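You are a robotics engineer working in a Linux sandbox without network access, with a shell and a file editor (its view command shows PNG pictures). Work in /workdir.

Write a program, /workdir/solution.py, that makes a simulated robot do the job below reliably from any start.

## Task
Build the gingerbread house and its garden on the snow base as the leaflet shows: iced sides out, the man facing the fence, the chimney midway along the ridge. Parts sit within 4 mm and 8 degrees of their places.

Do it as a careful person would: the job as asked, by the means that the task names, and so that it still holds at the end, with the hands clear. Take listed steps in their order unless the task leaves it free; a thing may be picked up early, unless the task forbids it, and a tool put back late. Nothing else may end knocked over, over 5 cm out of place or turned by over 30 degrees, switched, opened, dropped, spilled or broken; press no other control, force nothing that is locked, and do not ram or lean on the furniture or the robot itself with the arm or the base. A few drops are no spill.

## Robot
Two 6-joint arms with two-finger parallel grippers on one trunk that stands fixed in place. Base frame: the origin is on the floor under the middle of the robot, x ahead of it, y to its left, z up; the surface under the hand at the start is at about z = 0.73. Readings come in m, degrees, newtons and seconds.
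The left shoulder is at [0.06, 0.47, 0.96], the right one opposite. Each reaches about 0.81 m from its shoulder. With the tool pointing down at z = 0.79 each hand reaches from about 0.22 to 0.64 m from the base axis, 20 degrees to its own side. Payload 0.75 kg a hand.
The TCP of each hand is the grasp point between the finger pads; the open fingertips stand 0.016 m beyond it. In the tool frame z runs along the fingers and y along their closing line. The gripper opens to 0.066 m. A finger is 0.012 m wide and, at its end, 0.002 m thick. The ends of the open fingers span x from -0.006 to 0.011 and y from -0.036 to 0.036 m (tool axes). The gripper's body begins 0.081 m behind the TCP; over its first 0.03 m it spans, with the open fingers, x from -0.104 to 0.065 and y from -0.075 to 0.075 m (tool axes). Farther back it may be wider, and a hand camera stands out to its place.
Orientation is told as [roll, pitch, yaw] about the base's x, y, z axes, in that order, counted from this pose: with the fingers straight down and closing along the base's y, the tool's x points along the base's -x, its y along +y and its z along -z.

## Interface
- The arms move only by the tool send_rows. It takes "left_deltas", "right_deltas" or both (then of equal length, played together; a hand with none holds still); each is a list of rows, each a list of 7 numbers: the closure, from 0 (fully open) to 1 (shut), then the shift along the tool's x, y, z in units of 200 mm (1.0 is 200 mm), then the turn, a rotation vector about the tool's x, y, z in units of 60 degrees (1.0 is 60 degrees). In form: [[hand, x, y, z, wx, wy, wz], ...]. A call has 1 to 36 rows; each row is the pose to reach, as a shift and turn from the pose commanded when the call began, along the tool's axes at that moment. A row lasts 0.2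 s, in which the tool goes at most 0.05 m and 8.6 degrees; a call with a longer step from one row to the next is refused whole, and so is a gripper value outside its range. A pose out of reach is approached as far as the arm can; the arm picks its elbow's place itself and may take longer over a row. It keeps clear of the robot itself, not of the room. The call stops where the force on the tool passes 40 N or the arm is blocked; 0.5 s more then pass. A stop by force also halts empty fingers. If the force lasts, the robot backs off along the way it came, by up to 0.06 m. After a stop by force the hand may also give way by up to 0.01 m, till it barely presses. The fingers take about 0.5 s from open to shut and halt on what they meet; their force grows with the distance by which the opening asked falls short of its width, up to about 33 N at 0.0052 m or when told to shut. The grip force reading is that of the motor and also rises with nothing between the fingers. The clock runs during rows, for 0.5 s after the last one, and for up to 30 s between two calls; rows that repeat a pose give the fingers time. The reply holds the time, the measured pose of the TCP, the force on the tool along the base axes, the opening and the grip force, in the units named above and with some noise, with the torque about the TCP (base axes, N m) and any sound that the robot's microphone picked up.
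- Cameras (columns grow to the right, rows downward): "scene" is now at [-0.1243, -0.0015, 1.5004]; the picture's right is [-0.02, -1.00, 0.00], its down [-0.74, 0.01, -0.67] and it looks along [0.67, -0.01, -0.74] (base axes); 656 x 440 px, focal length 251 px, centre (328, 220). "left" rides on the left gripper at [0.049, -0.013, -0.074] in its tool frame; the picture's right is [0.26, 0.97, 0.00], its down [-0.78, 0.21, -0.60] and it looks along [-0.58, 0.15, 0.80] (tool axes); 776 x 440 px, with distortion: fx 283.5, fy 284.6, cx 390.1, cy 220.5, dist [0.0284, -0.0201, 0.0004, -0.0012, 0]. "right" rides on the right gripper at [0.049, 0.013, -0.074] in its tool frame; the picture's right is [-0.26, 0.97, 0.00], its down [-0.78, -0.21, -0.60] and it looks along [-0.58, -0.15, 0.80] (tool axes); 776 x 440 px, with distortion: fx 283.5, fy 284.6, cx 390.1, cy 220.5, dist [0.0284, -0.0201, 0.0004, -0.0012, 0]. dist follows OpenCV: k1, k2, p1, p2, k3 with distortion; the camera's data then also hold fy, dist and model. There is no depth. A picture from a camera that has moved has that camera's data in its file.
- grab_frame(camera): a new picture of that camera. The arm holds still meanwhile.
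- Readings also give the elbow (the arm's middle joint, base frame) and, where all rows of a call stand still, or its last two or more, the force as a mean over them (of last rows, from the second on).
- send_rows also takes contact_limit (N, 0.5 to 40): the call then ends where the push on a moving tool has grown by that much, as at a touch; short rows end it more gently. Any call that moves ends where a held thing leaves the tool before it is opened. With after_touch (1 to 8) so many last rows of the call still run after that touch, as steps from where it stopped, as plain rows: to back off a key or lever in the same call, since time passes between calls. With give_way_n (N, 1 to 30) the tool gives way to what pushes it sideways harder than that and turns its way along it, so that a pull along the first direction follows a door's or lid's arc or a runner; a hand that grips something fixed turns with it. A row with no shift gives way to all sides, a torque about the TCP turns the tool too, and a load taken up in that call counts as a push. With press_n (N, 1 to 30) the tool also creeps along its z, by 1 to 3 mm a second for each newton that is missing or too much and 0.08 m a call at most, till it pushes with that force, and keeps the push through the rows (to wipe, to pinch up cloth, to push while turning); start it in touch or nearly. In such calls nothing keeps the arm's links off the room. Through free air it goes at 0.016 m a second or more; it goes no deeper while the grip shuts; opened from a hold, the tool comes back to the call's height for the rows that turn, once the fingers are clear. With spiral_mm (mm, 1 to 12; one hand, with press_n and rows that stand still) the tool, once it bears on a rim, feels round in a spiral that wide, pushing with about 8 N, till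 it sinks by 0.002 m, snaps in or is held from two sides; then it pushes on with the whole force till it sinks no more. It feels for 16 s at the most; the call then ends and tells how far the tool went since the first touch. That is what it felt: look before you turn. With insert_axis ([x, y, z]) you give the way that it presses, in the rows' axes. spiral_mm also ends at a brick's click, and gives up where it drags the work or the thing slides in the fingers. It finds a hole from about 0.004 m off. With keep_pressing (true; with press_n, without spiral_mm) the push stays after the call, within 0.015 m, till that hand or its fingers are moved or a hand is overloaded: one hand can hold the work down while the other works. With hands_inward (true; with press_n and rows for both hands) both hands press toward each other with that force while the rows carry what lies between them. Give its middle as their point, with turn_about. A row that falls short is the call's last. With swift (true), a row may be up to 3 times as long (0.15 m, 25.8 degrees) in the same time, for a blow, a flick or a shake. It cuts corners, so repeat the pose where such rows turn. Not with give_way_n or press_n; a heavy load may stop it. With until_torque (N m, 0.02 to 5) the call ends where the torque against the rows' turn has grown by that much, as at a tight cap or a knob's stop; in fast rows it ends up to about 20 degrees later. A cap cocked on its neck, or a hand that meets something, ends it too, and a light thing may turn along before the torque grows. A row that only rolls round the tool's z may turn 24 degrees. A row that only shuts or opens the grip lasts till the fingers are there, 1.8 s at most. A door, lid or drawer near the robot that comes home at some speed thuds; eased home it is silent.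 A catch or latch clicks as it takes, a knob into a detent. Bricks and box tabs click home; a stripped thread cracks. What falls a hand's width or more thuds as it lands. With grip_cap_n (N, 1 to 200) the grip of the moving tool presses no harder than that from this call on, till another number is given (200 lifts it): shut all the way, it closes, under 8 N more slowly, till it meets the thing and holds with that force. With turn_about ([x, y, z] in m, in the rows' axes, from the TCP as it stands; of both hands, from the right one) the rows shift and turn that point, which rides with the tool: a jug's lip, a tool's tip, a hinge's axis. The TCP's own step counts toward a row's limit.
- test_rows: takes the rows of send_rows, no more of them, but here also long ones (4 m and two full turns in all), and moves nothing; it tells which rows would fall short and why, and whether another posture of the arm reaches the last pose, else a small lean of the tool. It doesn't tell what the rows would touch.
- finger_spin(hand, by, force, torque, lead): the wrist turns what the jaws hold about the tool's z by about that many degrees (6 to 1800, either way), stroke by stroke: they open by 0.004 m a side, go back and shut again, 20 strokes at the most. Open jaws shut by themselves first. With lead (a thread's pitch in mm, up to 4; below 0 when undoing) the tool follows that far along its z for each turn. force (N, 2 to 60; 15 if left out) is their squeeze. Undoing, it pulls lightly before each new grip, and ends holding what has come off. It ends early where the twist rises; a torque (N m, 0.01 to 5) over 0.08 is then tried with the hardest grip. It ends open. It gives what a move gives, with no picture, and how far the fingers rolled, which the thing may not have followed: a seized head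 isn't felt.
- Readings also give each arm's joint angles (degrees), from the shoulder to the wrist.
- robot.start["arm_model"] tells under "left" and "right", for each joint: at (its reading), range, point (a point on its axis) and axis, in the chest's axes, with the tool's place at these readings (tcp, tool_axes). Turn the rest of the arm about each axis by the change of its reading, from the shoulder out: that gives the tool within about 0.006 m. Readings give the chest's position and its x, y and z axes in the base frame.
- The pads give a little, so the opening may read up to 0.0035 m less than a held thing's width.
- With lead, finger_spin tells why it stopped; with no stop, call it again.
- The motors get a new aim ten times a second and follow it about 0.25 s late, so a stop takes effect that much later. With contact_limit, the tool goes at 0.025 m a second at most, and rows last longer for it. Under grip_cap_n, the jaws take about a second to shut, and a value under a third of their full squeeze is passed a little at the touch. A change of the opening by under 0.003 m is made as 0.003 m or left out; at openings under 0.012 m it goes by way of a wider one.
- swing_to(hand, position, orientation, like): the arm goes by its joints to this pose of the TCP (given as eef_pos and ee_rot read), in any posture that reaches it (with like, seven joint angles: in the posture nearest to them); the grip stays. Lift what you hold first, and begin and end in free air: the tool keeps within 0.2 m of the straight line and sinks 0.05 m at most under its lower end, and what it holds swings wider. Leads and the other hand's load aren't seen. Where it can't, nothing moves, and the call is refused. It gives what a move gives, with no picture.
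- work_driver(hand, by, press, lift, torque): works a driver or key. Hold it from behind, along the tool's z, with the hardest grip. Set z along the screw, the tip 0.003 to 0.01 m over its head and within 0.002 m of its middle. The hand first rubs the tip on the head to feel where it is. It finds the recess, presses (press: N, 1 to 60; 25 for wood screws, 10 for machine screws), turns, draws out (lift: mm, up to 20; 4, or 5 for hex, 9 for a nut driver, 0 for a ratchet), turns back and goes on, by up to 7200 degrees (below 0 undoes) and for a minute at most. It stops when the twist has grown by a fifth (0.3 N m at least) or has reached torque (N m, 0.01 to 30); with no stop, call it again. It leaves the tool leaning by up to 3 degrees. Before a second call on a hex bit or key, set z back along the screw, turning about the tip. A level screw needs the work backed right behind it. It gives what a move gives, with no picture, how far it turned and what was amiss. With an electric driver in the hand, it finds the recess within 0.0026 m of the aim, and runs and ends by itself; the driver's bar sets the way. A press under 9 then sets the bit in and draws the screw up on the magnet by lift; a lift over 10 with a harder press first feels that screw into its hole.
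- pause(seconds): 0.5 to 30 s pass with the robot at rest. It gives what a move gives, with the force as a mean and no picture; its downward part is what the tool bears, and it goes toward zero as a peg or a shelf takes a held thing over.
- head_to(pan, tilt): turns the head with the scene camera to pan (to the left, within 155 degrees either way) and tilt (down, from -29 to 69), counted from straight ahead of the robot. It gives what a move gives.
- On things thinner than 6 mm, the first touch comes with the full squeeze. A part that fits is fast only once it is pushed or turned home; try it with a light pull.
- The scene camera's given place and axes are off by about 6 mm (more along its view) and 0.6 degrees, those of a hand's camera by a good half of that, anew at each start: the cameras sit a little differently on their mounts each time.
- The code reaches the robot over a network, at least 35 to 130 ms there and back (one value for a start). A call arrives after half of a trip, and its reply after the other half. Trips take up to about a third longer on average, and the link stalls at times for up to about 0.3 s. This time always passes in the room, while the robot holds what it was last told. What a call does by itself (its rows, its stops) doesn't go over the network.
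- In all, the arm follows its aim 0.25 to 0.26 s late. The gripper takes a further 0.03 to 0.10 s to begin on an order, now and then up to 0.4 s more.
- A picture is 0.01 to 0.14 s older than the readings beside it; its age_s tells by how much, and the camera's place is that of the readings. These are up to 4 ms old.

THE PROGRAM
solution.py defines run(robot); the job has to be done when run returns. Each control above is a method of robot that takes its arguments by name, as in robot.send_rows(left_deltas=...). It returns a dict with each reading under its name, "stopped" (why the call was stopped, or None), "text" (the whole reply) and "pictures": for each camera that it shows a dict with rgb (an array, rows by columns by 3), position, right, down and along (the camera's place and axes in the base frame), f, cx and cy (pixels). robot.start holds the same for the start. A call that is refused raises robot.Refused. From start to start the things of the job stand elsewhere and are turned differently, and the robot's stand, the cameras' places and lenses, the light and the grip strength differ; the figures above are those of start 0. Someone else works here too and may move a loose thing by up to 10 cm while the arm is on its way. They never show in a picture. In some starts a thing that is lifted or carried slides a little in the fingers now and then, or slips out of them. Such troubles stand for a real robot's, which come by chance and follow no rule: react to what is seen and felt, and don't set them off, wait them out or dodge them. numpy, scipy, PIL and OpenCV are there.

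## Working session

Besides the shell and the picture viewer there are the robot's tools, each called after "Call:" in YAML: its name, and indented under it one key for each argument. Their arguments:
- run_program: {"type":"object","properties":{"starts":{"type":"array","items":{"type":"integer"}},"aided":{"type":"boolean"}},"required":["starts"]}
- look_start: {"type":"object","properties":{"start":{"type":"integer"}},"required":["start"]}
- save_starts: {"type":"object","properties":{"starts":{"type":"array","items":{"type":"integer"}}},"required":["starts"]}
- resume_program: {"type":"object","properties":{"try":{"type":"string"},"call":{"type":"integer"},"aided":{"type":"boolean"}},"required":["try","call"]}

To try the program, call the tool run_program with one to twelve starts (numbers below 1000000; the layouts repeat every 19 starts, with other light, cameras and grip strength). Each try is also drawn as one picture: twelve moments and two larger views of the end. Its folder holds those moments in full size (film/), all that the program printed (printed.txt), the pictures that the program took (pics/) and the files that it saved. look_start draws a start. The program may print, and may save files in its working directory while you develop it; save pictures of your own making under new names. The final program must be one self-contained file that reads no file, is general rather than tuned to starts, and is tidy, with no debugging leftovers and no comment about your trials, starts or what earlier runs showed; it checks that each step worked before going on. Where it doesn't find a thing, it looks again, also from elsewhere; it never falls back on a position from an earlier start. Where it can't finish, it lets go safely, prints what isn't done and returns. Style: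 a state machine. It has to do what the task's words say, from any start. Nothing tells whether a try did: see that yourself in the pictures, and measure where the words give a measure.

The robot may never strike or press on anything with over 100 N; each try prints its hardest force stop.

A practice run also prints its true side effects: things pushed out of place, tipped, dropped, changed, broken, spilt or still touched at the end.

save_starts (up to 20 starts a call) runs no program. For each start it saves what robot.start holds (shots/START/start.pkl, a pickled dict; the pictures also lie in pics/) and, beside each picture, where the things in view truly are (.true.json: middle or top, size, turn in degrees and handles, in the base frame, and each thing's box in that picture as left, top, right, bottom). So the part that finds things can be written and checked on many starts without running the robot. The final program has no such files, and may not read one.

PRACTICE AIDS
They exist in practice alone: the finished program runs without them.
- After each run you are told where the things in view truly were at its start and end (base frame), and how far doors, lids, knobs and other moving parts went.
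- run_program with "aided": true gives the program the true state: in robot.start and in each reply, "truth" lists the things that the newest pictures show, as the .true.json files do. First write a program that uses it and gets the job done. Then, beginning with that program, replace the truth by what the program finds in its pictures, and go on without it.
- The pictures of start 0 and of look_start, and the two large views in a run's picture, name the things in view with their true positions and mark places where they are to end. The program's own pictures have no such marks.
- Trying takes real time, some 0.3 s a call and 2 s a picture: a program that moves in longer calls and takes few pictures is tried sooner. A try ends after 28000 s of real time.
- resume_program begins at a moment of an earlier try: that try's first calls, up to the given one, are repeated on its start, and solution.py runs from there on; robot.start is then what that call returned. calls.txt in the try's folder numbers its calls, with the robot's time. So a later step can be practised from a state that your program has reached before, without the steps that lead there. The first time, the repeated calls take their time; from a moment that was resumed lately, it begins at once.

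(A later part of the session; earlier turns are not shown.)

```bash
cd /workdir; cat > solution.py <<'EOF'
import numpy as np, pickle
from scipy.spatial.transform import Rotation as Rot
R0=np.diag([-1.,1,-1])
def run(robot):
    log=[]
    def shot(h,p,o,tag):
        try:
            r=robot.swing_to(hand=h,position=p,orientation=o)
        except robot.Refused as e:
            print(tag,'refused',e); return
        print(tag,r['text'])
        g=robot.grab_frame(camera=h)
        log.append((tag,h,p,o,r,g))
    print([m for m in dir(robot) if not m.startswith('_')])
    shot('left',[0.30,0.45,1.05],[0,0,0],'park')
    shot('right',[0.55,-0.20,0.98],[0,-45,15],'leaf1')
    shot('right',[0.66,-0.20,0.92],[0,-45,15],'leaf2')
    shot('right',[0.30,-0.45,1.05],[0,0,0],'park')
    g=robot.grab_frame(camera='scene'); log.append(('scene','scene',0,0,g,g))
    print(g['text'])
    pickle.dump(log,open('log.pkl','wb'))
EOF
```

```text
(no output)
```

Call:
run_program:
  starts: [14]
  aided: true

```text
start 14: the program ran to its end; ended at 8 s after 9 calls; force stops 0; side effects: none; picture: runs/003_start14/film.png
truly, at the start (base frame, m): snow base middle [0.464, 0.005, 0.746], turned 27.0 degrees; gingerbread side wall middle [0.357, 0.335, 0.776], turned -90.0 degrees; gingerbread side wall middle [0.409, 0.335, 0.776], turned -90.0 degrees; gingerbread front gable middle [0.617, 0.335, 0.797], turned -90.0 degrees; gingerbread back gable middle [0.565, 0.335, 0.797], turned -90.0 degrees; gingerbread roof panel middle [0.461, 0.335, 0.784], turned -90.0 degrees; gingerbread roof panel middle [0.513, 0.335, 0.784], turned -90.0 degrees; gingerbread chimney middle [0.567, -0.325, 0.773], turned -90.0 degrees; forked tree half middle [0.432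, -0.235, 0.771], turned -90.0 degrees; pointed tree half middle [0.497, -0.235, 0.774], turned -90.0 degrees; forked tree half middle [0.432, -0.325, 0.771], turned -90.0 degrees; pointed tree half middle [0.497, -0.325, 0.774], turned -90.0 degrees; gingerbread fence middle [0.367, -0.231, 0.76], turned -90.0 degrees; gingerbread fence middle [0.367, -0.329, 0.76], turned -90.0 degrees; gingerbread man middle [0.562, -0.223, 0.771], turned -90.0 degrees; red lollipop middle [0.629, -0.25, 0.772], turned -90.0 degrees
truly, at the end (base frame, m): snow base middle [0.464, 0.005, 0.746], turned 27.0 degrees; gingerbread side wall middle [0.357, 0.335, 0.776], turned -90.0 degrees; gingerbread side wall middle [0.409, 0.335, 0.776], turned -90.0 degrees; gingerbread front gable middle [0.617, 0.335, 0.797], turned -90.0 degrees; gingerbread back gable middle [0.565, 0.335, 0.797], turned -90.0 degrees; gingerbread roof panel middle [0.461, 0.335, 0.784], turned -90.0 degrees; gingerbread roof panel middle [0.513, 0.335, 0.784], turned -90.0 degrees; gingerbread chimney middle [0.567, -0.325, 0.773], turned -90.0 degrees; forked tree half middle [0.432, -0.235, 0.771], turned -90.0 degrees; pointed tree half middle [0.497, -0.235, 0.774], turned -90.0 degrees; forked tree half middle [0.432, -0.325, 0.771], turned -90.0 degrees; pointed tree half middle [0.497, -0.325, 0.774], turned -90.0 degrees; gingerbread fence middle [0.367, -0.231, 0.76], turned -90.0 degrees; gingerbread fence middle [0.367, -0.329, 0.76], turned -90.0 degrees; gingerbread man middle [0.562, -0.223, 0.771], turned -90.0 degrees; red lollipop middle [0.613, -0.341, 0.752], turned 71.0 degrees
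 0.5]
right_ft_torque: [0.07, 0.07, 0.0]
right_opening: 0.066
right_gripper_force: 0.0
right_joint angles: [-45.1, 1.8, 0.0, 89.5, 0.0, 90.4, -45.0]
right_elbow: [0.1092, -0.5189, 1.2582]
chest position: [-0.0001, -0.0, 0.9601]
chest axes: [[1.0, 0.0001, 0.0], [-0.0001, 1.0, 0.0], [0.0, 0.0, 1.0]]
head pan, tilt: [-8.6, 50.3]
leaf1 t: 4.1
left_eef_pos: [0.3, 0.4497, 1.0463]
left_ee_rot: [0.2, 0.9, -0.2]
left_contact_force: [2.1, -0.2, 1.3]
left_ft_torque: [0.02, 0.05, 0.01]
left_opening: 0.066
left_gripper_force: 0.1
left_joint angles: [4.9, -21.6, 0.0, 114.5, -0.1, 88.1, 4.7]
left_elbow: [0.0052, 0.4751, 1.261]
right_eef_pos: [0.5489, -0.2007, 0.9758]
right_ee_rot: [-0.2, -44.3, 14.7]
right_contact_force: [-0.3, -0.5, 0.9]
right_ft_torque: [-0.04, 0.12, -0.06]
right_opening: 0.066
right_gripper_force: 0.0
right_joint angles: [33.5, 17.1, 0.0, 94.4, -28.3, 28.8, 38.9]
right_elbow: [0.181, -0.39, 1.2291]
chest position: [-0.0001, -0.0, 0.9601]
chest axes: [[1.0, 0.0, 0.0], [0.0, 1.0, 0.0], [0.0, 0.0, 1.0]]
head pan, tilt: [-8.6, 50.3]
leaf2 t: 5.5
left_eef_pos: [0.3, 0.4497, 1.0462]
left_ee_rot: [0.2, 0.9, -0.2]
left_contact_force: [2.8, -0.8, 0.8]
left_ft_torque: [0.06, 0.03, 0.06]
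left_opening: 0.066
left_gripper_force: 0.2
left_joint angles: [4.9, -21.6, 0.0, 114.5, -0.1, 88.1, 4.7]
left_elbow: [0.0052, 0.4751, 1.261]
right_eef_pos: [0.6556, -0.2035, 0.9083]
right_ee_rot: [-0.4, -43.4, 15.1]
right_contact_force: [-5.0, -2.6, 1.0]
right_ft_torque: [-0.01, 0.0, 0.03]
right_opening: 0.066
right_gripper_force: 0.0
right_joint angles: [26.6, 39.1, 0.0, 70.6, -17.3, 28.7, 23.7]
right_elbow: [0.271, -0.364, 1.155]
chest position: [-0.0001, -0.0, 0.9601]
chest axes: [[1.0, 0.0, 0.0], [0.0, 1.0, 0.0], [0.0, 0.0, 1.0]]
head pan, tilt: [-8.6, 50.3]
park t: 7.5
left_eef_pos: [0.3, 0.4498, 1.0461]
left_ee_rot: [0.2, 0.9, -0.2]
left_contact_force: [2.3, -0.3, 0.5]
left_ft_torque: [0.07, -0.01, 0.01]
left_opening: 0.066
left_gripper_force: 0.0
left_joint angles: [4.9, -21.7, 0.0, 114.6, -0.1, 88.1, 4.7]
left_elbow: [0.0052, 0.4751, 1.261]
right_eef_pos: [0.3023, -0.4498, 1.0469]
right_ee_rot: [-0.3, 0.5, 0.2]
right_contact_force: [4.3, 0.4, 1.2]
right_ft_torque: [0.01, -0.06, 0.0]
right_opening: 0.066
right_gripper_force: 0.0
right_joint angles: [5.0, -21.5, 0.0, 114.3, -0.2, 87.8, 4.8]
right_elbow: [0.0048, -0.4748, 1.2609]
chest position: [-0.0001, -0.0, 0.9601]
chest axes: [[1.0, -0.0001, 0.0], [0.0001, 1.0, 0.0], [0.0, 0.0, 1.0]]
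head pan, tilt: [-8.6, 50.3]
taken
```

```bash
cd /workdir; ls -R runs/003_start14; cat runs/003_start14/calls.txt; head -c 900 runs/003_start14/printed.txt; python3 -c "
import pickle,cv2
L=pickle.load(open('runs/003_start14/log.pkl','rb'))
for i,(tag,h,p,o,r,g) in enumerate(L):
    im=g['pictures'][h]['rgb']
    if h!='scene': im=im[::-1,::-1]
    cv2.imwrite(f'tmp/e{i}.png',cv2.resize(im[:,:,::-1],None,fx=2,fy=2,interpolation=cv2.INTER_CUBIC))
    print(i,tag,list(g.keys()),list(r.keys()), r['pictures'].keys())
"
```

```text
runs/003_start14:
calls.txt
film
film.png
log.pkl
pics
printed.txt
solution.py

runs/003_start14/film:
00_0s.png
01_0s.png
02_5s.png
03_5s.png
04_5s.png
05_5s.png
06_8s.png
07_8s.png
08_8s.png
09_8s.png
10_8s.png
11_8s.png

runs/003_start14/pics:
000_left.json
000_left.png
000_right.json
000_right.png
000_scene.json
000_scene.png
002_left.json
002_left.png
004_right.json
004_right.png
007_right.json
007_right.png
009_right.json
009_right.png
010_scene.json
010_scene.png
1 1.7 s swing_to
2 1.8 s grab_frame
3 4.1 s swing_to
4 4.2 s grab_frame
5 5.5 s swing_to
6 5.5 s grab_frame
7 7.5 s swing_to
8 7.6 s grab_frame
9 7.7 s grab_frame
['Refused', 'start']
park t: 1.7
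left_eef_pos: [0.3004, 0.4495, 1.0463]
left_ee_rot: [0.2, 0.9, -0.2]
left_contact_force: [2.3, -0.4, 2.2]
left_ft_torque: [0.05, 0.08, 0.02]
left_opening: 0.066
left_gripper_force: 0.1
left_joint angles: [5.0, -21.5, 0.0, 114.4, -0.1, 88.1, 4.7]
left_elbow: [0.0052, 0.4751, 1.261]
right_eef_pos: [0.3163, -0.7272, 1.0517]
right_ee_rot: [1.2, 1.1, -0.2]
right_contact_force: [0.8, -0.5, 0.5]
right_ft_torque: [0.07, 0.07, 0.0]
right_opening: 0.066
right_gripper_force: 0.0
right_joint angles: [-45.1, 1.8, 0.0, 89.5, 0.0, 90.4, -45.0]
right_elbow: [0.1092, -0.5189, 1.2582]
chest position: [-0.0001, -0.0, 0.9601]
chest axes: [[1.0, 0.0001, 0.0], [-0.0001, 1.0, 0.0], [0.0, 0.0, 1.0]]
head pan, tilt: [-8.6, 50.3]
leaf1 t: 4.1
left_eef_pos: [0.3, 0.4497, 1.0463]
left_ee_rot: [0.2, 0.9, -0.2]
left_contact_force: [2.1, -0.2, 1.3]
left_ft_torque: [0.02, 0.05, 0.01]
le0 park ['stopped', 'text', 'taken', 'truth', 'pictures'] ['stopped', 'text', 't', 'left_eef_pos', 'left_ee_rot', 'left_contact_force', 'left_ft_torque', 'left_opening', 'left_gripper_force', 'left_joint angles', 'left_elbow', 'right_eef_pos', 'right_ee_rot', 'right_contact_force', 'right_ft_torque', 'right_opening', 'right_gripper_force', 'right_joint angles', 'right_elbow', 'chest position', 'chest axes', 'head pan, tilt', 'truth', 'pictures'] dict_keys([])
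1 leaf1 ['stopped', 'text', 'taken', 'truth', 'pictures'] ['stopped', 'text', 't', 'left_eef_pos', 'left_ee_rot', 'left_contact_force', 'left_ft_torque', 'left_opening', 'left_gripper_force', 'left_joint angles', 'left_elbow', 'right_eef_pos', 'right_ee_rot', 'right_contact_force', 'right_ft_torque', 'right_opening', 'right_gripper_force', 'right_joint angles', 'right_elbow', 'chest position', 'chest axes', 'head pan, tilt', 'truth', 'pictures'] dict_keys([])
2 leaf2 ['stopped', 'text', 'taken', 'truth', 'pictures'] ['stopped', 'text', 't', 'left_eef_pos', 'left_ee_rot', 'left_contact_force', 'left_ft_torque', 'left_opening', 'left_gripper_force', 'left_joint angles', 'left_elbow', 'right_eef_pos', 'right_ee_rot', 'right_contact_force', 'right_ft_torque', 'right_opening', 'right_gripper_force', 'right_joint angles', 'right_elbow', 'chest position', 'chest axes', 'head pan, tilt', 'truth', 'pictures'] dict_keys([])
3 park ['stopped', 'text', 'taken', 'truth', 'pictures'] ['stopped', 'text', 't', 'left_eef_pos', 'left_ee_rot', 'left_contact_force', 'left_ft_torque', 'left_opening', 'left_gripper_force', 'left_joint angles', 'left_elbow', 'right_eef_pos', 'right_ee_rot', 'right_contact_force', 'right_ft_torque', 'right_opening', 'right_gripper_force', 'right_joint angles', 'right_elbow', 'chest position', 'chest axes', 'head pan, tilt', 'truth', 'pictures'] dict_keys([])
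4 scene ['stopped', 'text', 'taken', 'truth', 'pictures'] ['stopped', 'text', 'taken', 'truth', 'pictures'] dict_keys(['scene'])
```

View /workdir/tmp/e2.png

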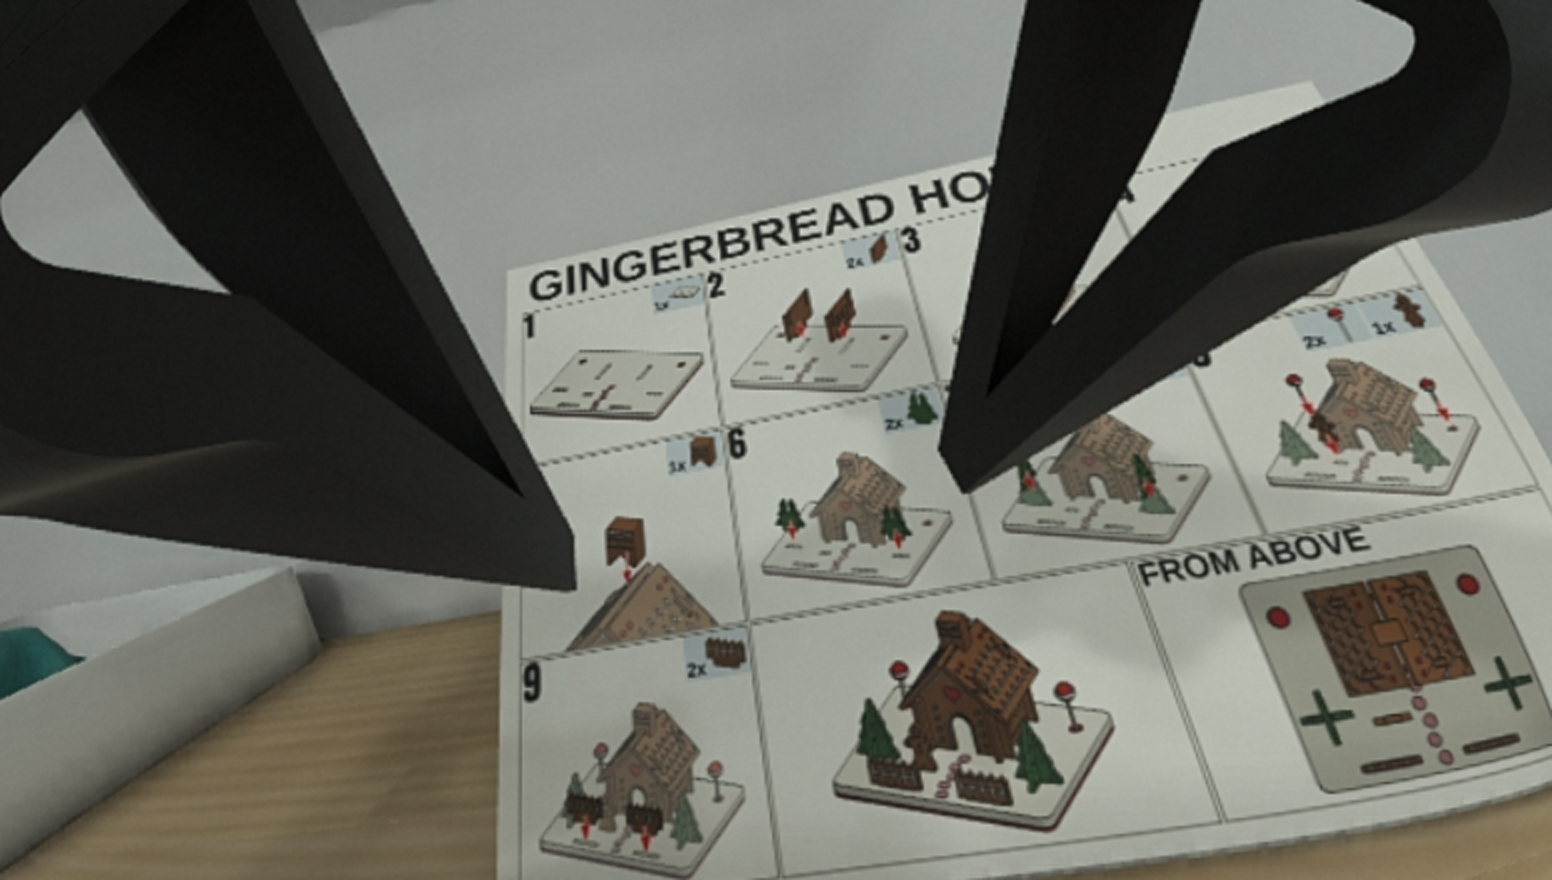

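View /workdir/tmp/e1.png

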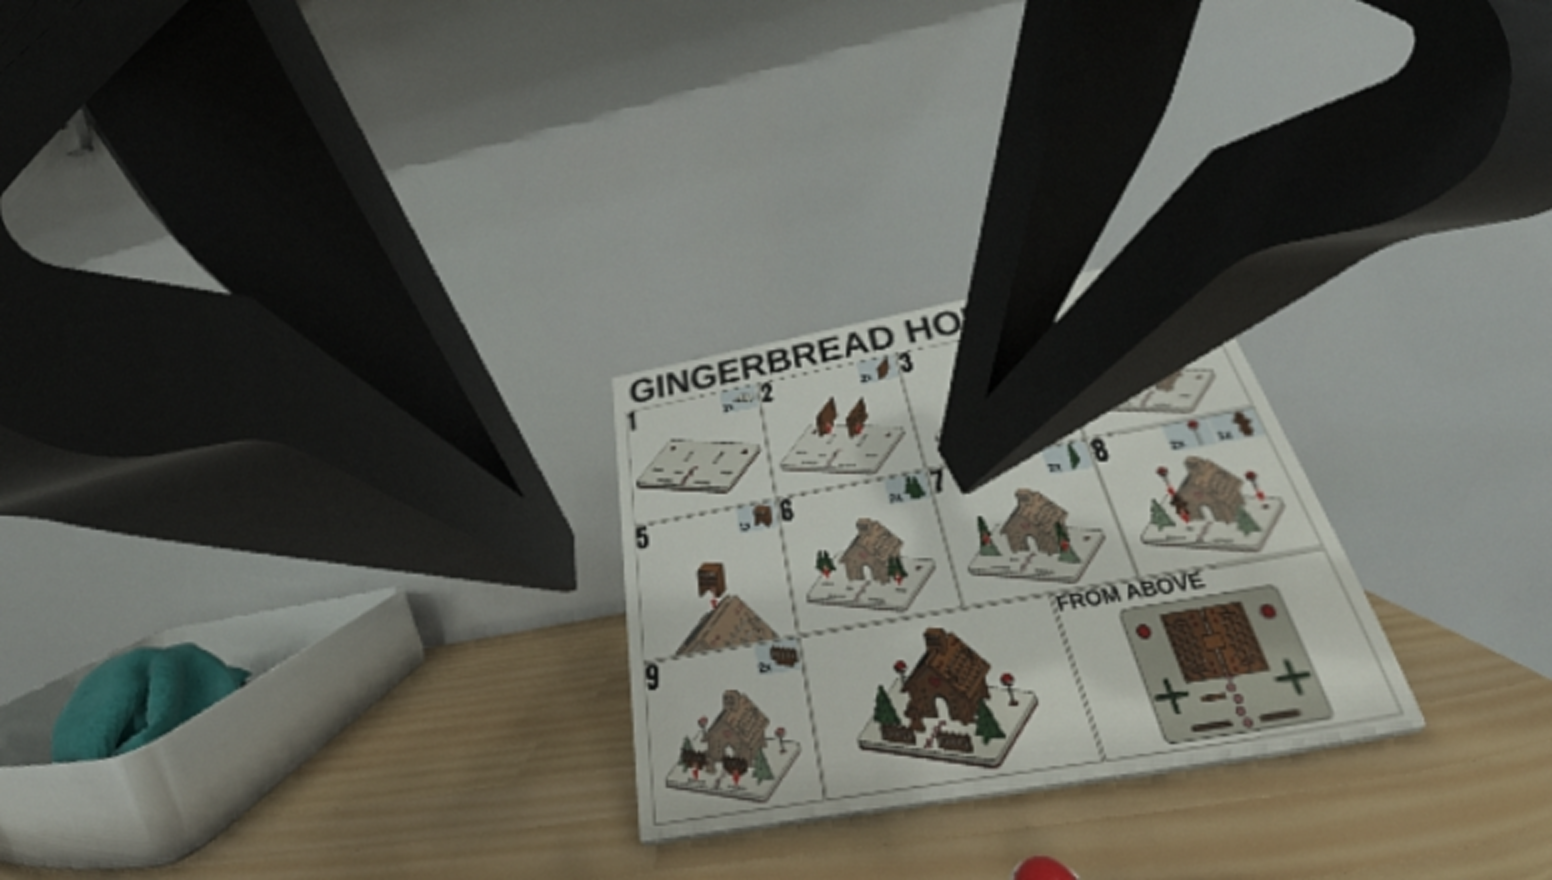

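```bash
cd /workdir; cat > solution.py <<'EOF'
import numpy as np, pickle
from scipy.spatial.transform import Rotation as Rot
R0=np.diag([-1.,1,-1])
def run(robot):
    log=[]
    def shot(h,p,o,tag,pic=True):
        try:
            r=robot.swing_to(hand=h,position=p,orientation=o)
        except robot.Refused as e:
            print(tag,'refused',e); return
        print(tag,r[h+'_eef_pos'],r[h+'_ee_rot'],r['stopped'])
        if pic:
            g=robot.grab_frame(camera=h)
            log.append((tag,h,p,o,r,g))
    shot('left',[0.30,0.45,1.05],[0,0,0],'park',False)
    shot('right',[0.60,-0.20,1.0],[0,-45,15],'leaf1',False)
    for z in (0.97,0.91,0.86):
        for y in (-0.14,-0.20,-0.27):
            shot('right',[0.735 if z>0.9 else 0.72,y,z],[0,-55,8],'leaf')
    shot('right',[0.60,-0.20,1.0],[0,-45,15],'leaf1',False)
    for x in (0.33,0.40,0.47,0.54,0.60):
        shot('right',[x,-0.28,0.86],[0,0,0],'rack')
    shot('right',[0.46,0.0,0.90],[0,20,20],'base')
    shot('right',[0.30,-0.45,1.05],[0,0,0],'park',False)
    for x in (0.30,0.36,0.42,0.48,0.54,0.60):
        shot('left',[x,0.335,0.89],[0,0,0],'rack')
    shot('left',[0.30,0.45,1.05],[0,0,0],'park',False)
    g=robot.grab_frame(camera='scene'); log.append(('scene','scene',0,0,g,g))
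    pickle.dump(log,open('log.pkl','wb'))
EOF
cat > dump.py <<'EOF'
import pickle,cv2,sys,numpy as np
L=pickle.load(open(sys.argv[1]+'/log.pkl','rb'))
for i,(tag,h,p,o,r,g) in enumerate(L):
    im=g['pictures'][h]['rgb']
    if h!='scene': im=im[::-1,::-1]
    cv2.imwrite(f'tmp/e{i}.png',cv2.resize(im[:,:,::-1],None,fx=2,fy=2,interpolation=cv2.INTER_CUBIC))
    print(i,tag,p,o)
EOF
```

```text
(no output)
```

Call:
run_program:
  starts: [14]
  aided: true

```text
start 14: the program ran to its end; ended at 35 s after 46 calls; force stops 0; side effects: none; picture: runs/004_start14/film.png
truly, at the start (base frame, m): snow base middle [0.464, 0.005, 0.746], turned 27.0 degrees; gingerbread side wall middle [0.357, 0.335, 0.776], turned -90.0 degrees; gingerbread side wall middle [0.409, 0.335, 0.776], turned -90.0 degrees; gingerbread front gable middle [0.617, 0.335, 0.797], turned -90.0 degrees; gingerbread back gable middle [0.565, 0.335, 0.797], turned -90.0 degrees; gingerbread roof panel middle [0.461, 0.335, 0.784], turned -90.0 degrees; gingerbread roof panel middle [0.513, 0.335, 0.784], turned -90.0 degrees; gingerbread chimney middle [0.567, -0.325, 0.773], turned -90.0 degrees; forked tree half middle [0.432, -0.235, 0.771], turned -90.0 degrees; pointed tree half middle [0.497, -0.235, 0.774], turned -90.0 degrees; forked tree half middle [0.432, -0.325, 0.771], turned -90.0 degrees; pointed tree half middle [0.497, -0.325, 0.774], turned -90.0 degrees; gingerbread fence middle [0.367, -0.231, 0.76], turned -90.0 degrees; gingerbread fence middle [0.367, -0.329, 0.76], turned -90.0 degrees; gingerbread man middle [0.562, -0.223, 0.771], turned -90.0 degrees; red lollipop middle [0.629, -0.25, 0.772], turned -90.0 degrees
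truly, at the end (base frame, m): snow base middle [0.464, 0.005, 0.746], turned 27.0 degrees; gingerbread side wall middle [0.357, 0.335, 0.776], turned -90.0 degrees; gingerbread side wall middle [0.409, 0.335, 0.776], turned -90.0 degrees; gingerbread front gable middle [0.617, 0.335, 0.797], turned -90.0 degrees; gingerbread back gable middle [0.565, 0.335, 0.797], turned -90.0 degrees; gingerbread roof panel middle [0.461, 0.335, 0.784], turned -90.0 degrees; gingerbread roof panel middle [0.513, 0.335, 0.784], turned -90.0 degrees; gingerbread chimney middle [0.567, -0.325, 0.773], turned -90.0 degrees; forked tree half middle [0.432, -0.235, 0.771], turned -90.0 degrees; pointed tree half middle [0.497, -0.235, 0.774], turned -90.0 degrees; forked tree half middle [0.432, -0.325, 0.771], turned -90.0 degrees; pointed tree half middle [0.497, -0.325, 0.774], turned -90.0 degrees; gingerbread fence middle [0.367, -0.231, 0.76], turned -90.0 degrees; gingerbread fence middle [0.367, -0.329, 0.76], turned -90.0 degrees; gingerbread man middle [0.562, -0.223, 0.771], turned -90.0 degrees; red lollipop middle [0.613, -0.341, 0.752], turned 71.0 degrees
park [0.3004, 0.4495, 1.0463] [0.2, 0.9, -0.2] None
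leaf1 [0.5959, -0.2007, 0.9891] [-0.7, -43.1, 15.5] None
leaf refused it found no way there; nothing moved
leaf [0.7316, -0.2016, 0.9559] [-0.7, -53.3, 8.7] None
leaf [0.7354, -0.2756, 0.9393] [-0.9, -52.3, 8.3] None
leaf [0.7323, -0.1382, 0.9005] [-0.4, -53.9, 8.9] None
leaf [0.7305, -0.204, 0.8718] [-1.8, -51.6, 8.9] None
leaf [0.7335, -0.277, 0.8797] [-1.0, -52.4, 8.1] None
leaf [0.7129, -0.1355, 0.8468] [-1.0, -53.4, 9.3] None
leaf [0.7165, -0.2059, 0.8283] [-1.5, -52.5, 8.6] None
leaf [0.7171, -0.2771, 0.8307] [-1.1, -52.6, 8.1] None
leaf1 [0.6012, -0.1997, 0.9786] [-1.0, -43.4, 15.6] None
rack [0.3305, -0.2816, 0.8526] [-0.7, 0.7, 0.0] None
rack [0.3948, -0.2821, 0.8555] [-0.4, 0.6, -0.1] None
rack [0.4651, -0.2818, 0.8539] [-0.4, 0.8, -0.3] None
rack [0.5353, -0.2813, 0.8527] [-0.3, 0.9, -0.3] None
rack [0.5956, -0.2809, 0.8509] [-0.3, 1.0, -0.3] None
base refused it found no way there; nothing moved
park [0.3024, -0.4489, 1.0464] [0.0, 0.6, -0.1] None
rack [0.2992, 0.3363, 0.8895] [0.2, 0.3, -0.2] None
rack [0.355, 0.3364, 0.8856] [0.4, 0.7, 0.0] None
rack [0.4149, 0.3363, 0.8852] [0.3, 0.8, 0.0] None
rack [0.4753, 0.3356, 0.8838] [0.3, 0.9, 0.0] None
rack [0.5354, 0.3358, 0.8828] [0.3, 1.0, 0.0] None
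rack [0.5961, 0.3352, 0.8819] [0.3, 1.1, 0.0] None
park [0.302, 0.4492, 1.0465] [0.1, 0.7, -0.1] None
```

```bash
cd /workdir; python3 dump.py runs/004_start14; python3 -c "
import cv2,numpy as np
ims=[cv2.resize(cv2.imread(f'tmp/e{i}.png'),None,fx=.6,fy=.6,interpolation=cv2.INTER_AREA) for i in range(8)]
cv2.imwrite('tmp/m.png',np.vstack([np.hstack(ims[2*r:2*r+2]) for r in range(4)]))"
```

```text
0 leaf [0.735, -0.2, 0.97] [0, -55, 8]
1 leaf [0.735, -0.27, 0.97] [0, -55, 8]
2 leaf [0.735, -0.14, 0.91] [0, -55, 8]
3 leaf [0.735, -0.2, 0.91] [0, -55, 8]
4 leaf [0.735, -0.27, 0.91] [0, -55, 8]
5 leaf [0.72, -0.14, 0.86] [0, -55, 8]
6 leaf [0.72, -0.2, 0.86] [0, -55, 8]
7 leaf [0.72, -0.27, 0.86] [0, -55, 8]
8 rack [0.33, -0.28, 0.86] [0, 0, 0]
9 rack [0.4, -0.28, 0.86] [0, 0, 0]
10 rack [0.47, -0.28, 0.86] [0, 0, 0]
11 rack [0.54, -0.28, 0.86] [0, 0, 0]
12 rack [0.6, -0.28, 0.86] [0, 0, 0]
13 rack [0.3, 0.335, 0.89] [0, 0, 0]
14 rack [0.36, 0.335, 0.89] [0, 0, 0]
15 rack [0.42, 0.335, 0.89] [0, 0, 0]
16 rack [0.48, 0.335, 0.89] [0, 0, 0]
17 rack [0.54, 0.335, 0.89] [0, 0, 0]
18 rack [0.6, 0.335, 0.89] [0, 0, 0]
19 scene 0 0
```

View /workdir/tmp/m.png

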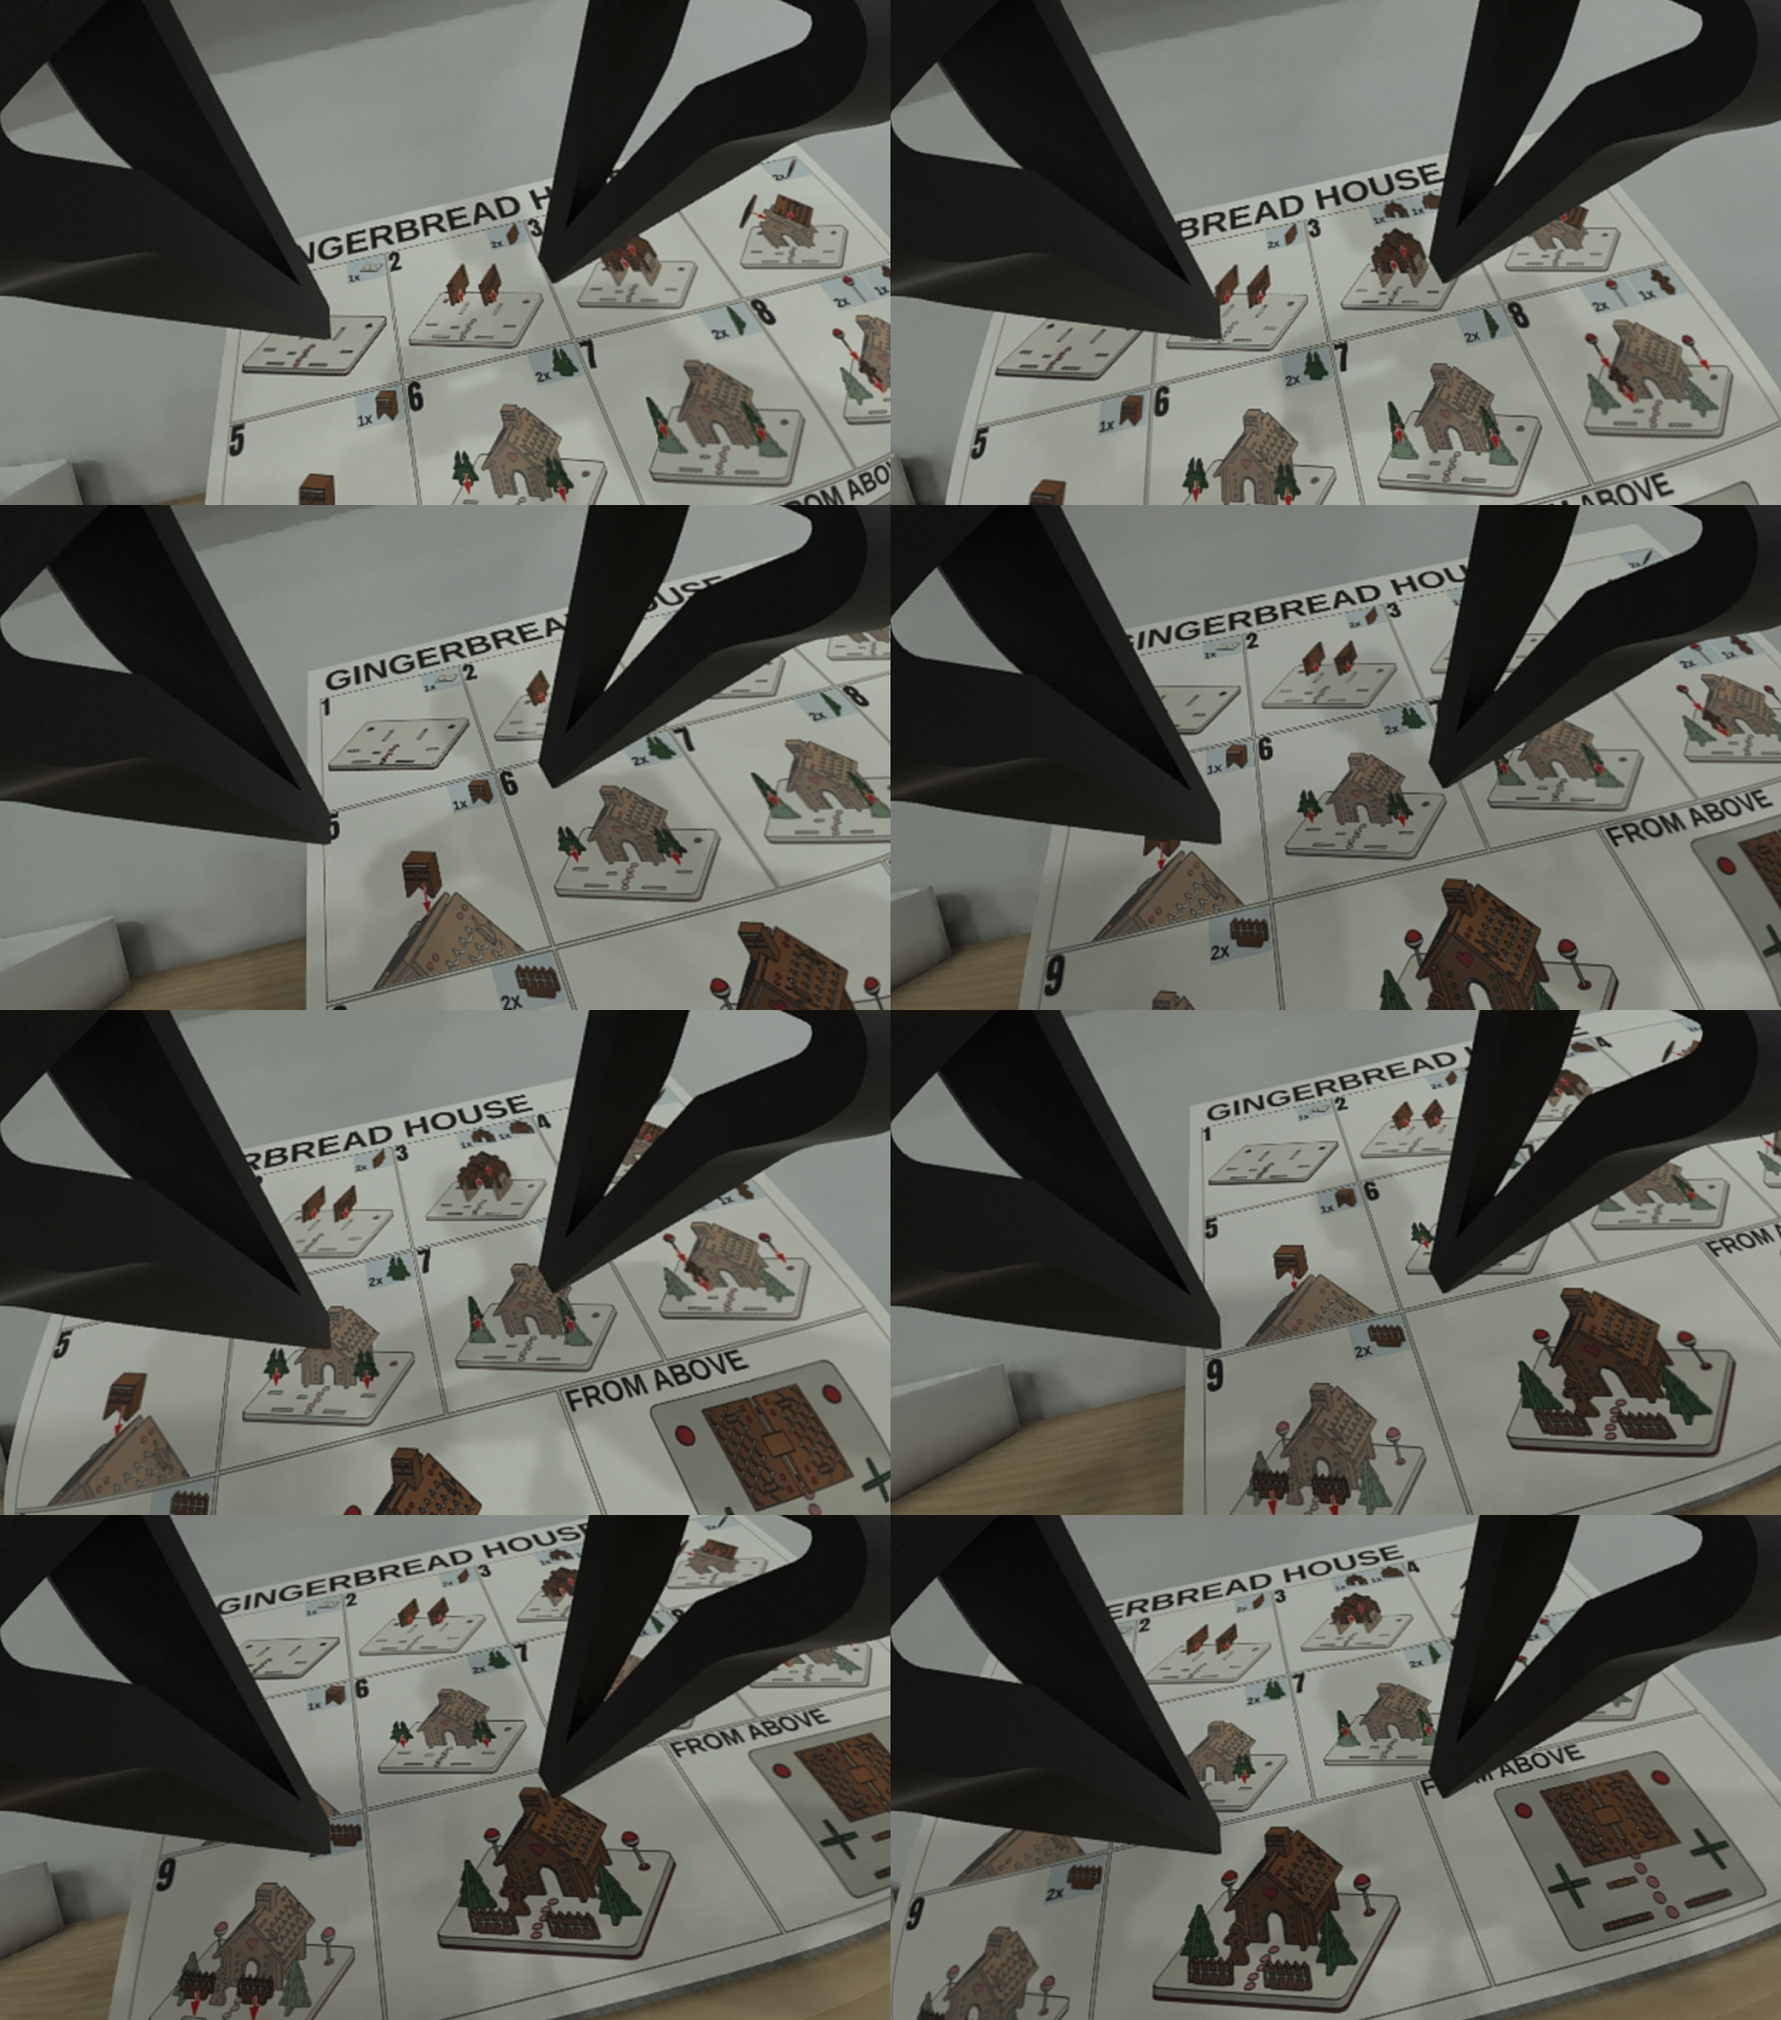

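```bash
cd /workdir; python3 -c "
import cv2,numpy as np
def m(ids,name):
    ims=[cv2.resize(cv2.convertScaleAbs(cv2.imread(f'tmp/e{i}.png'),alpha=1.4),None,fx=.62,fy=.62,interpolation=cv2.INTER_AREA) for i in ids]
    cv2.imwrite(name,np.vstack([np.hstack(ims[2*r:2*r+2]) for r in range(len(ids)//2)]))
m([8,9,10,11,12,12],'tmp/m1.png'); m([13,14,15,16,17,18],'tmp/m2.png')"
```

```text
(no output)
```

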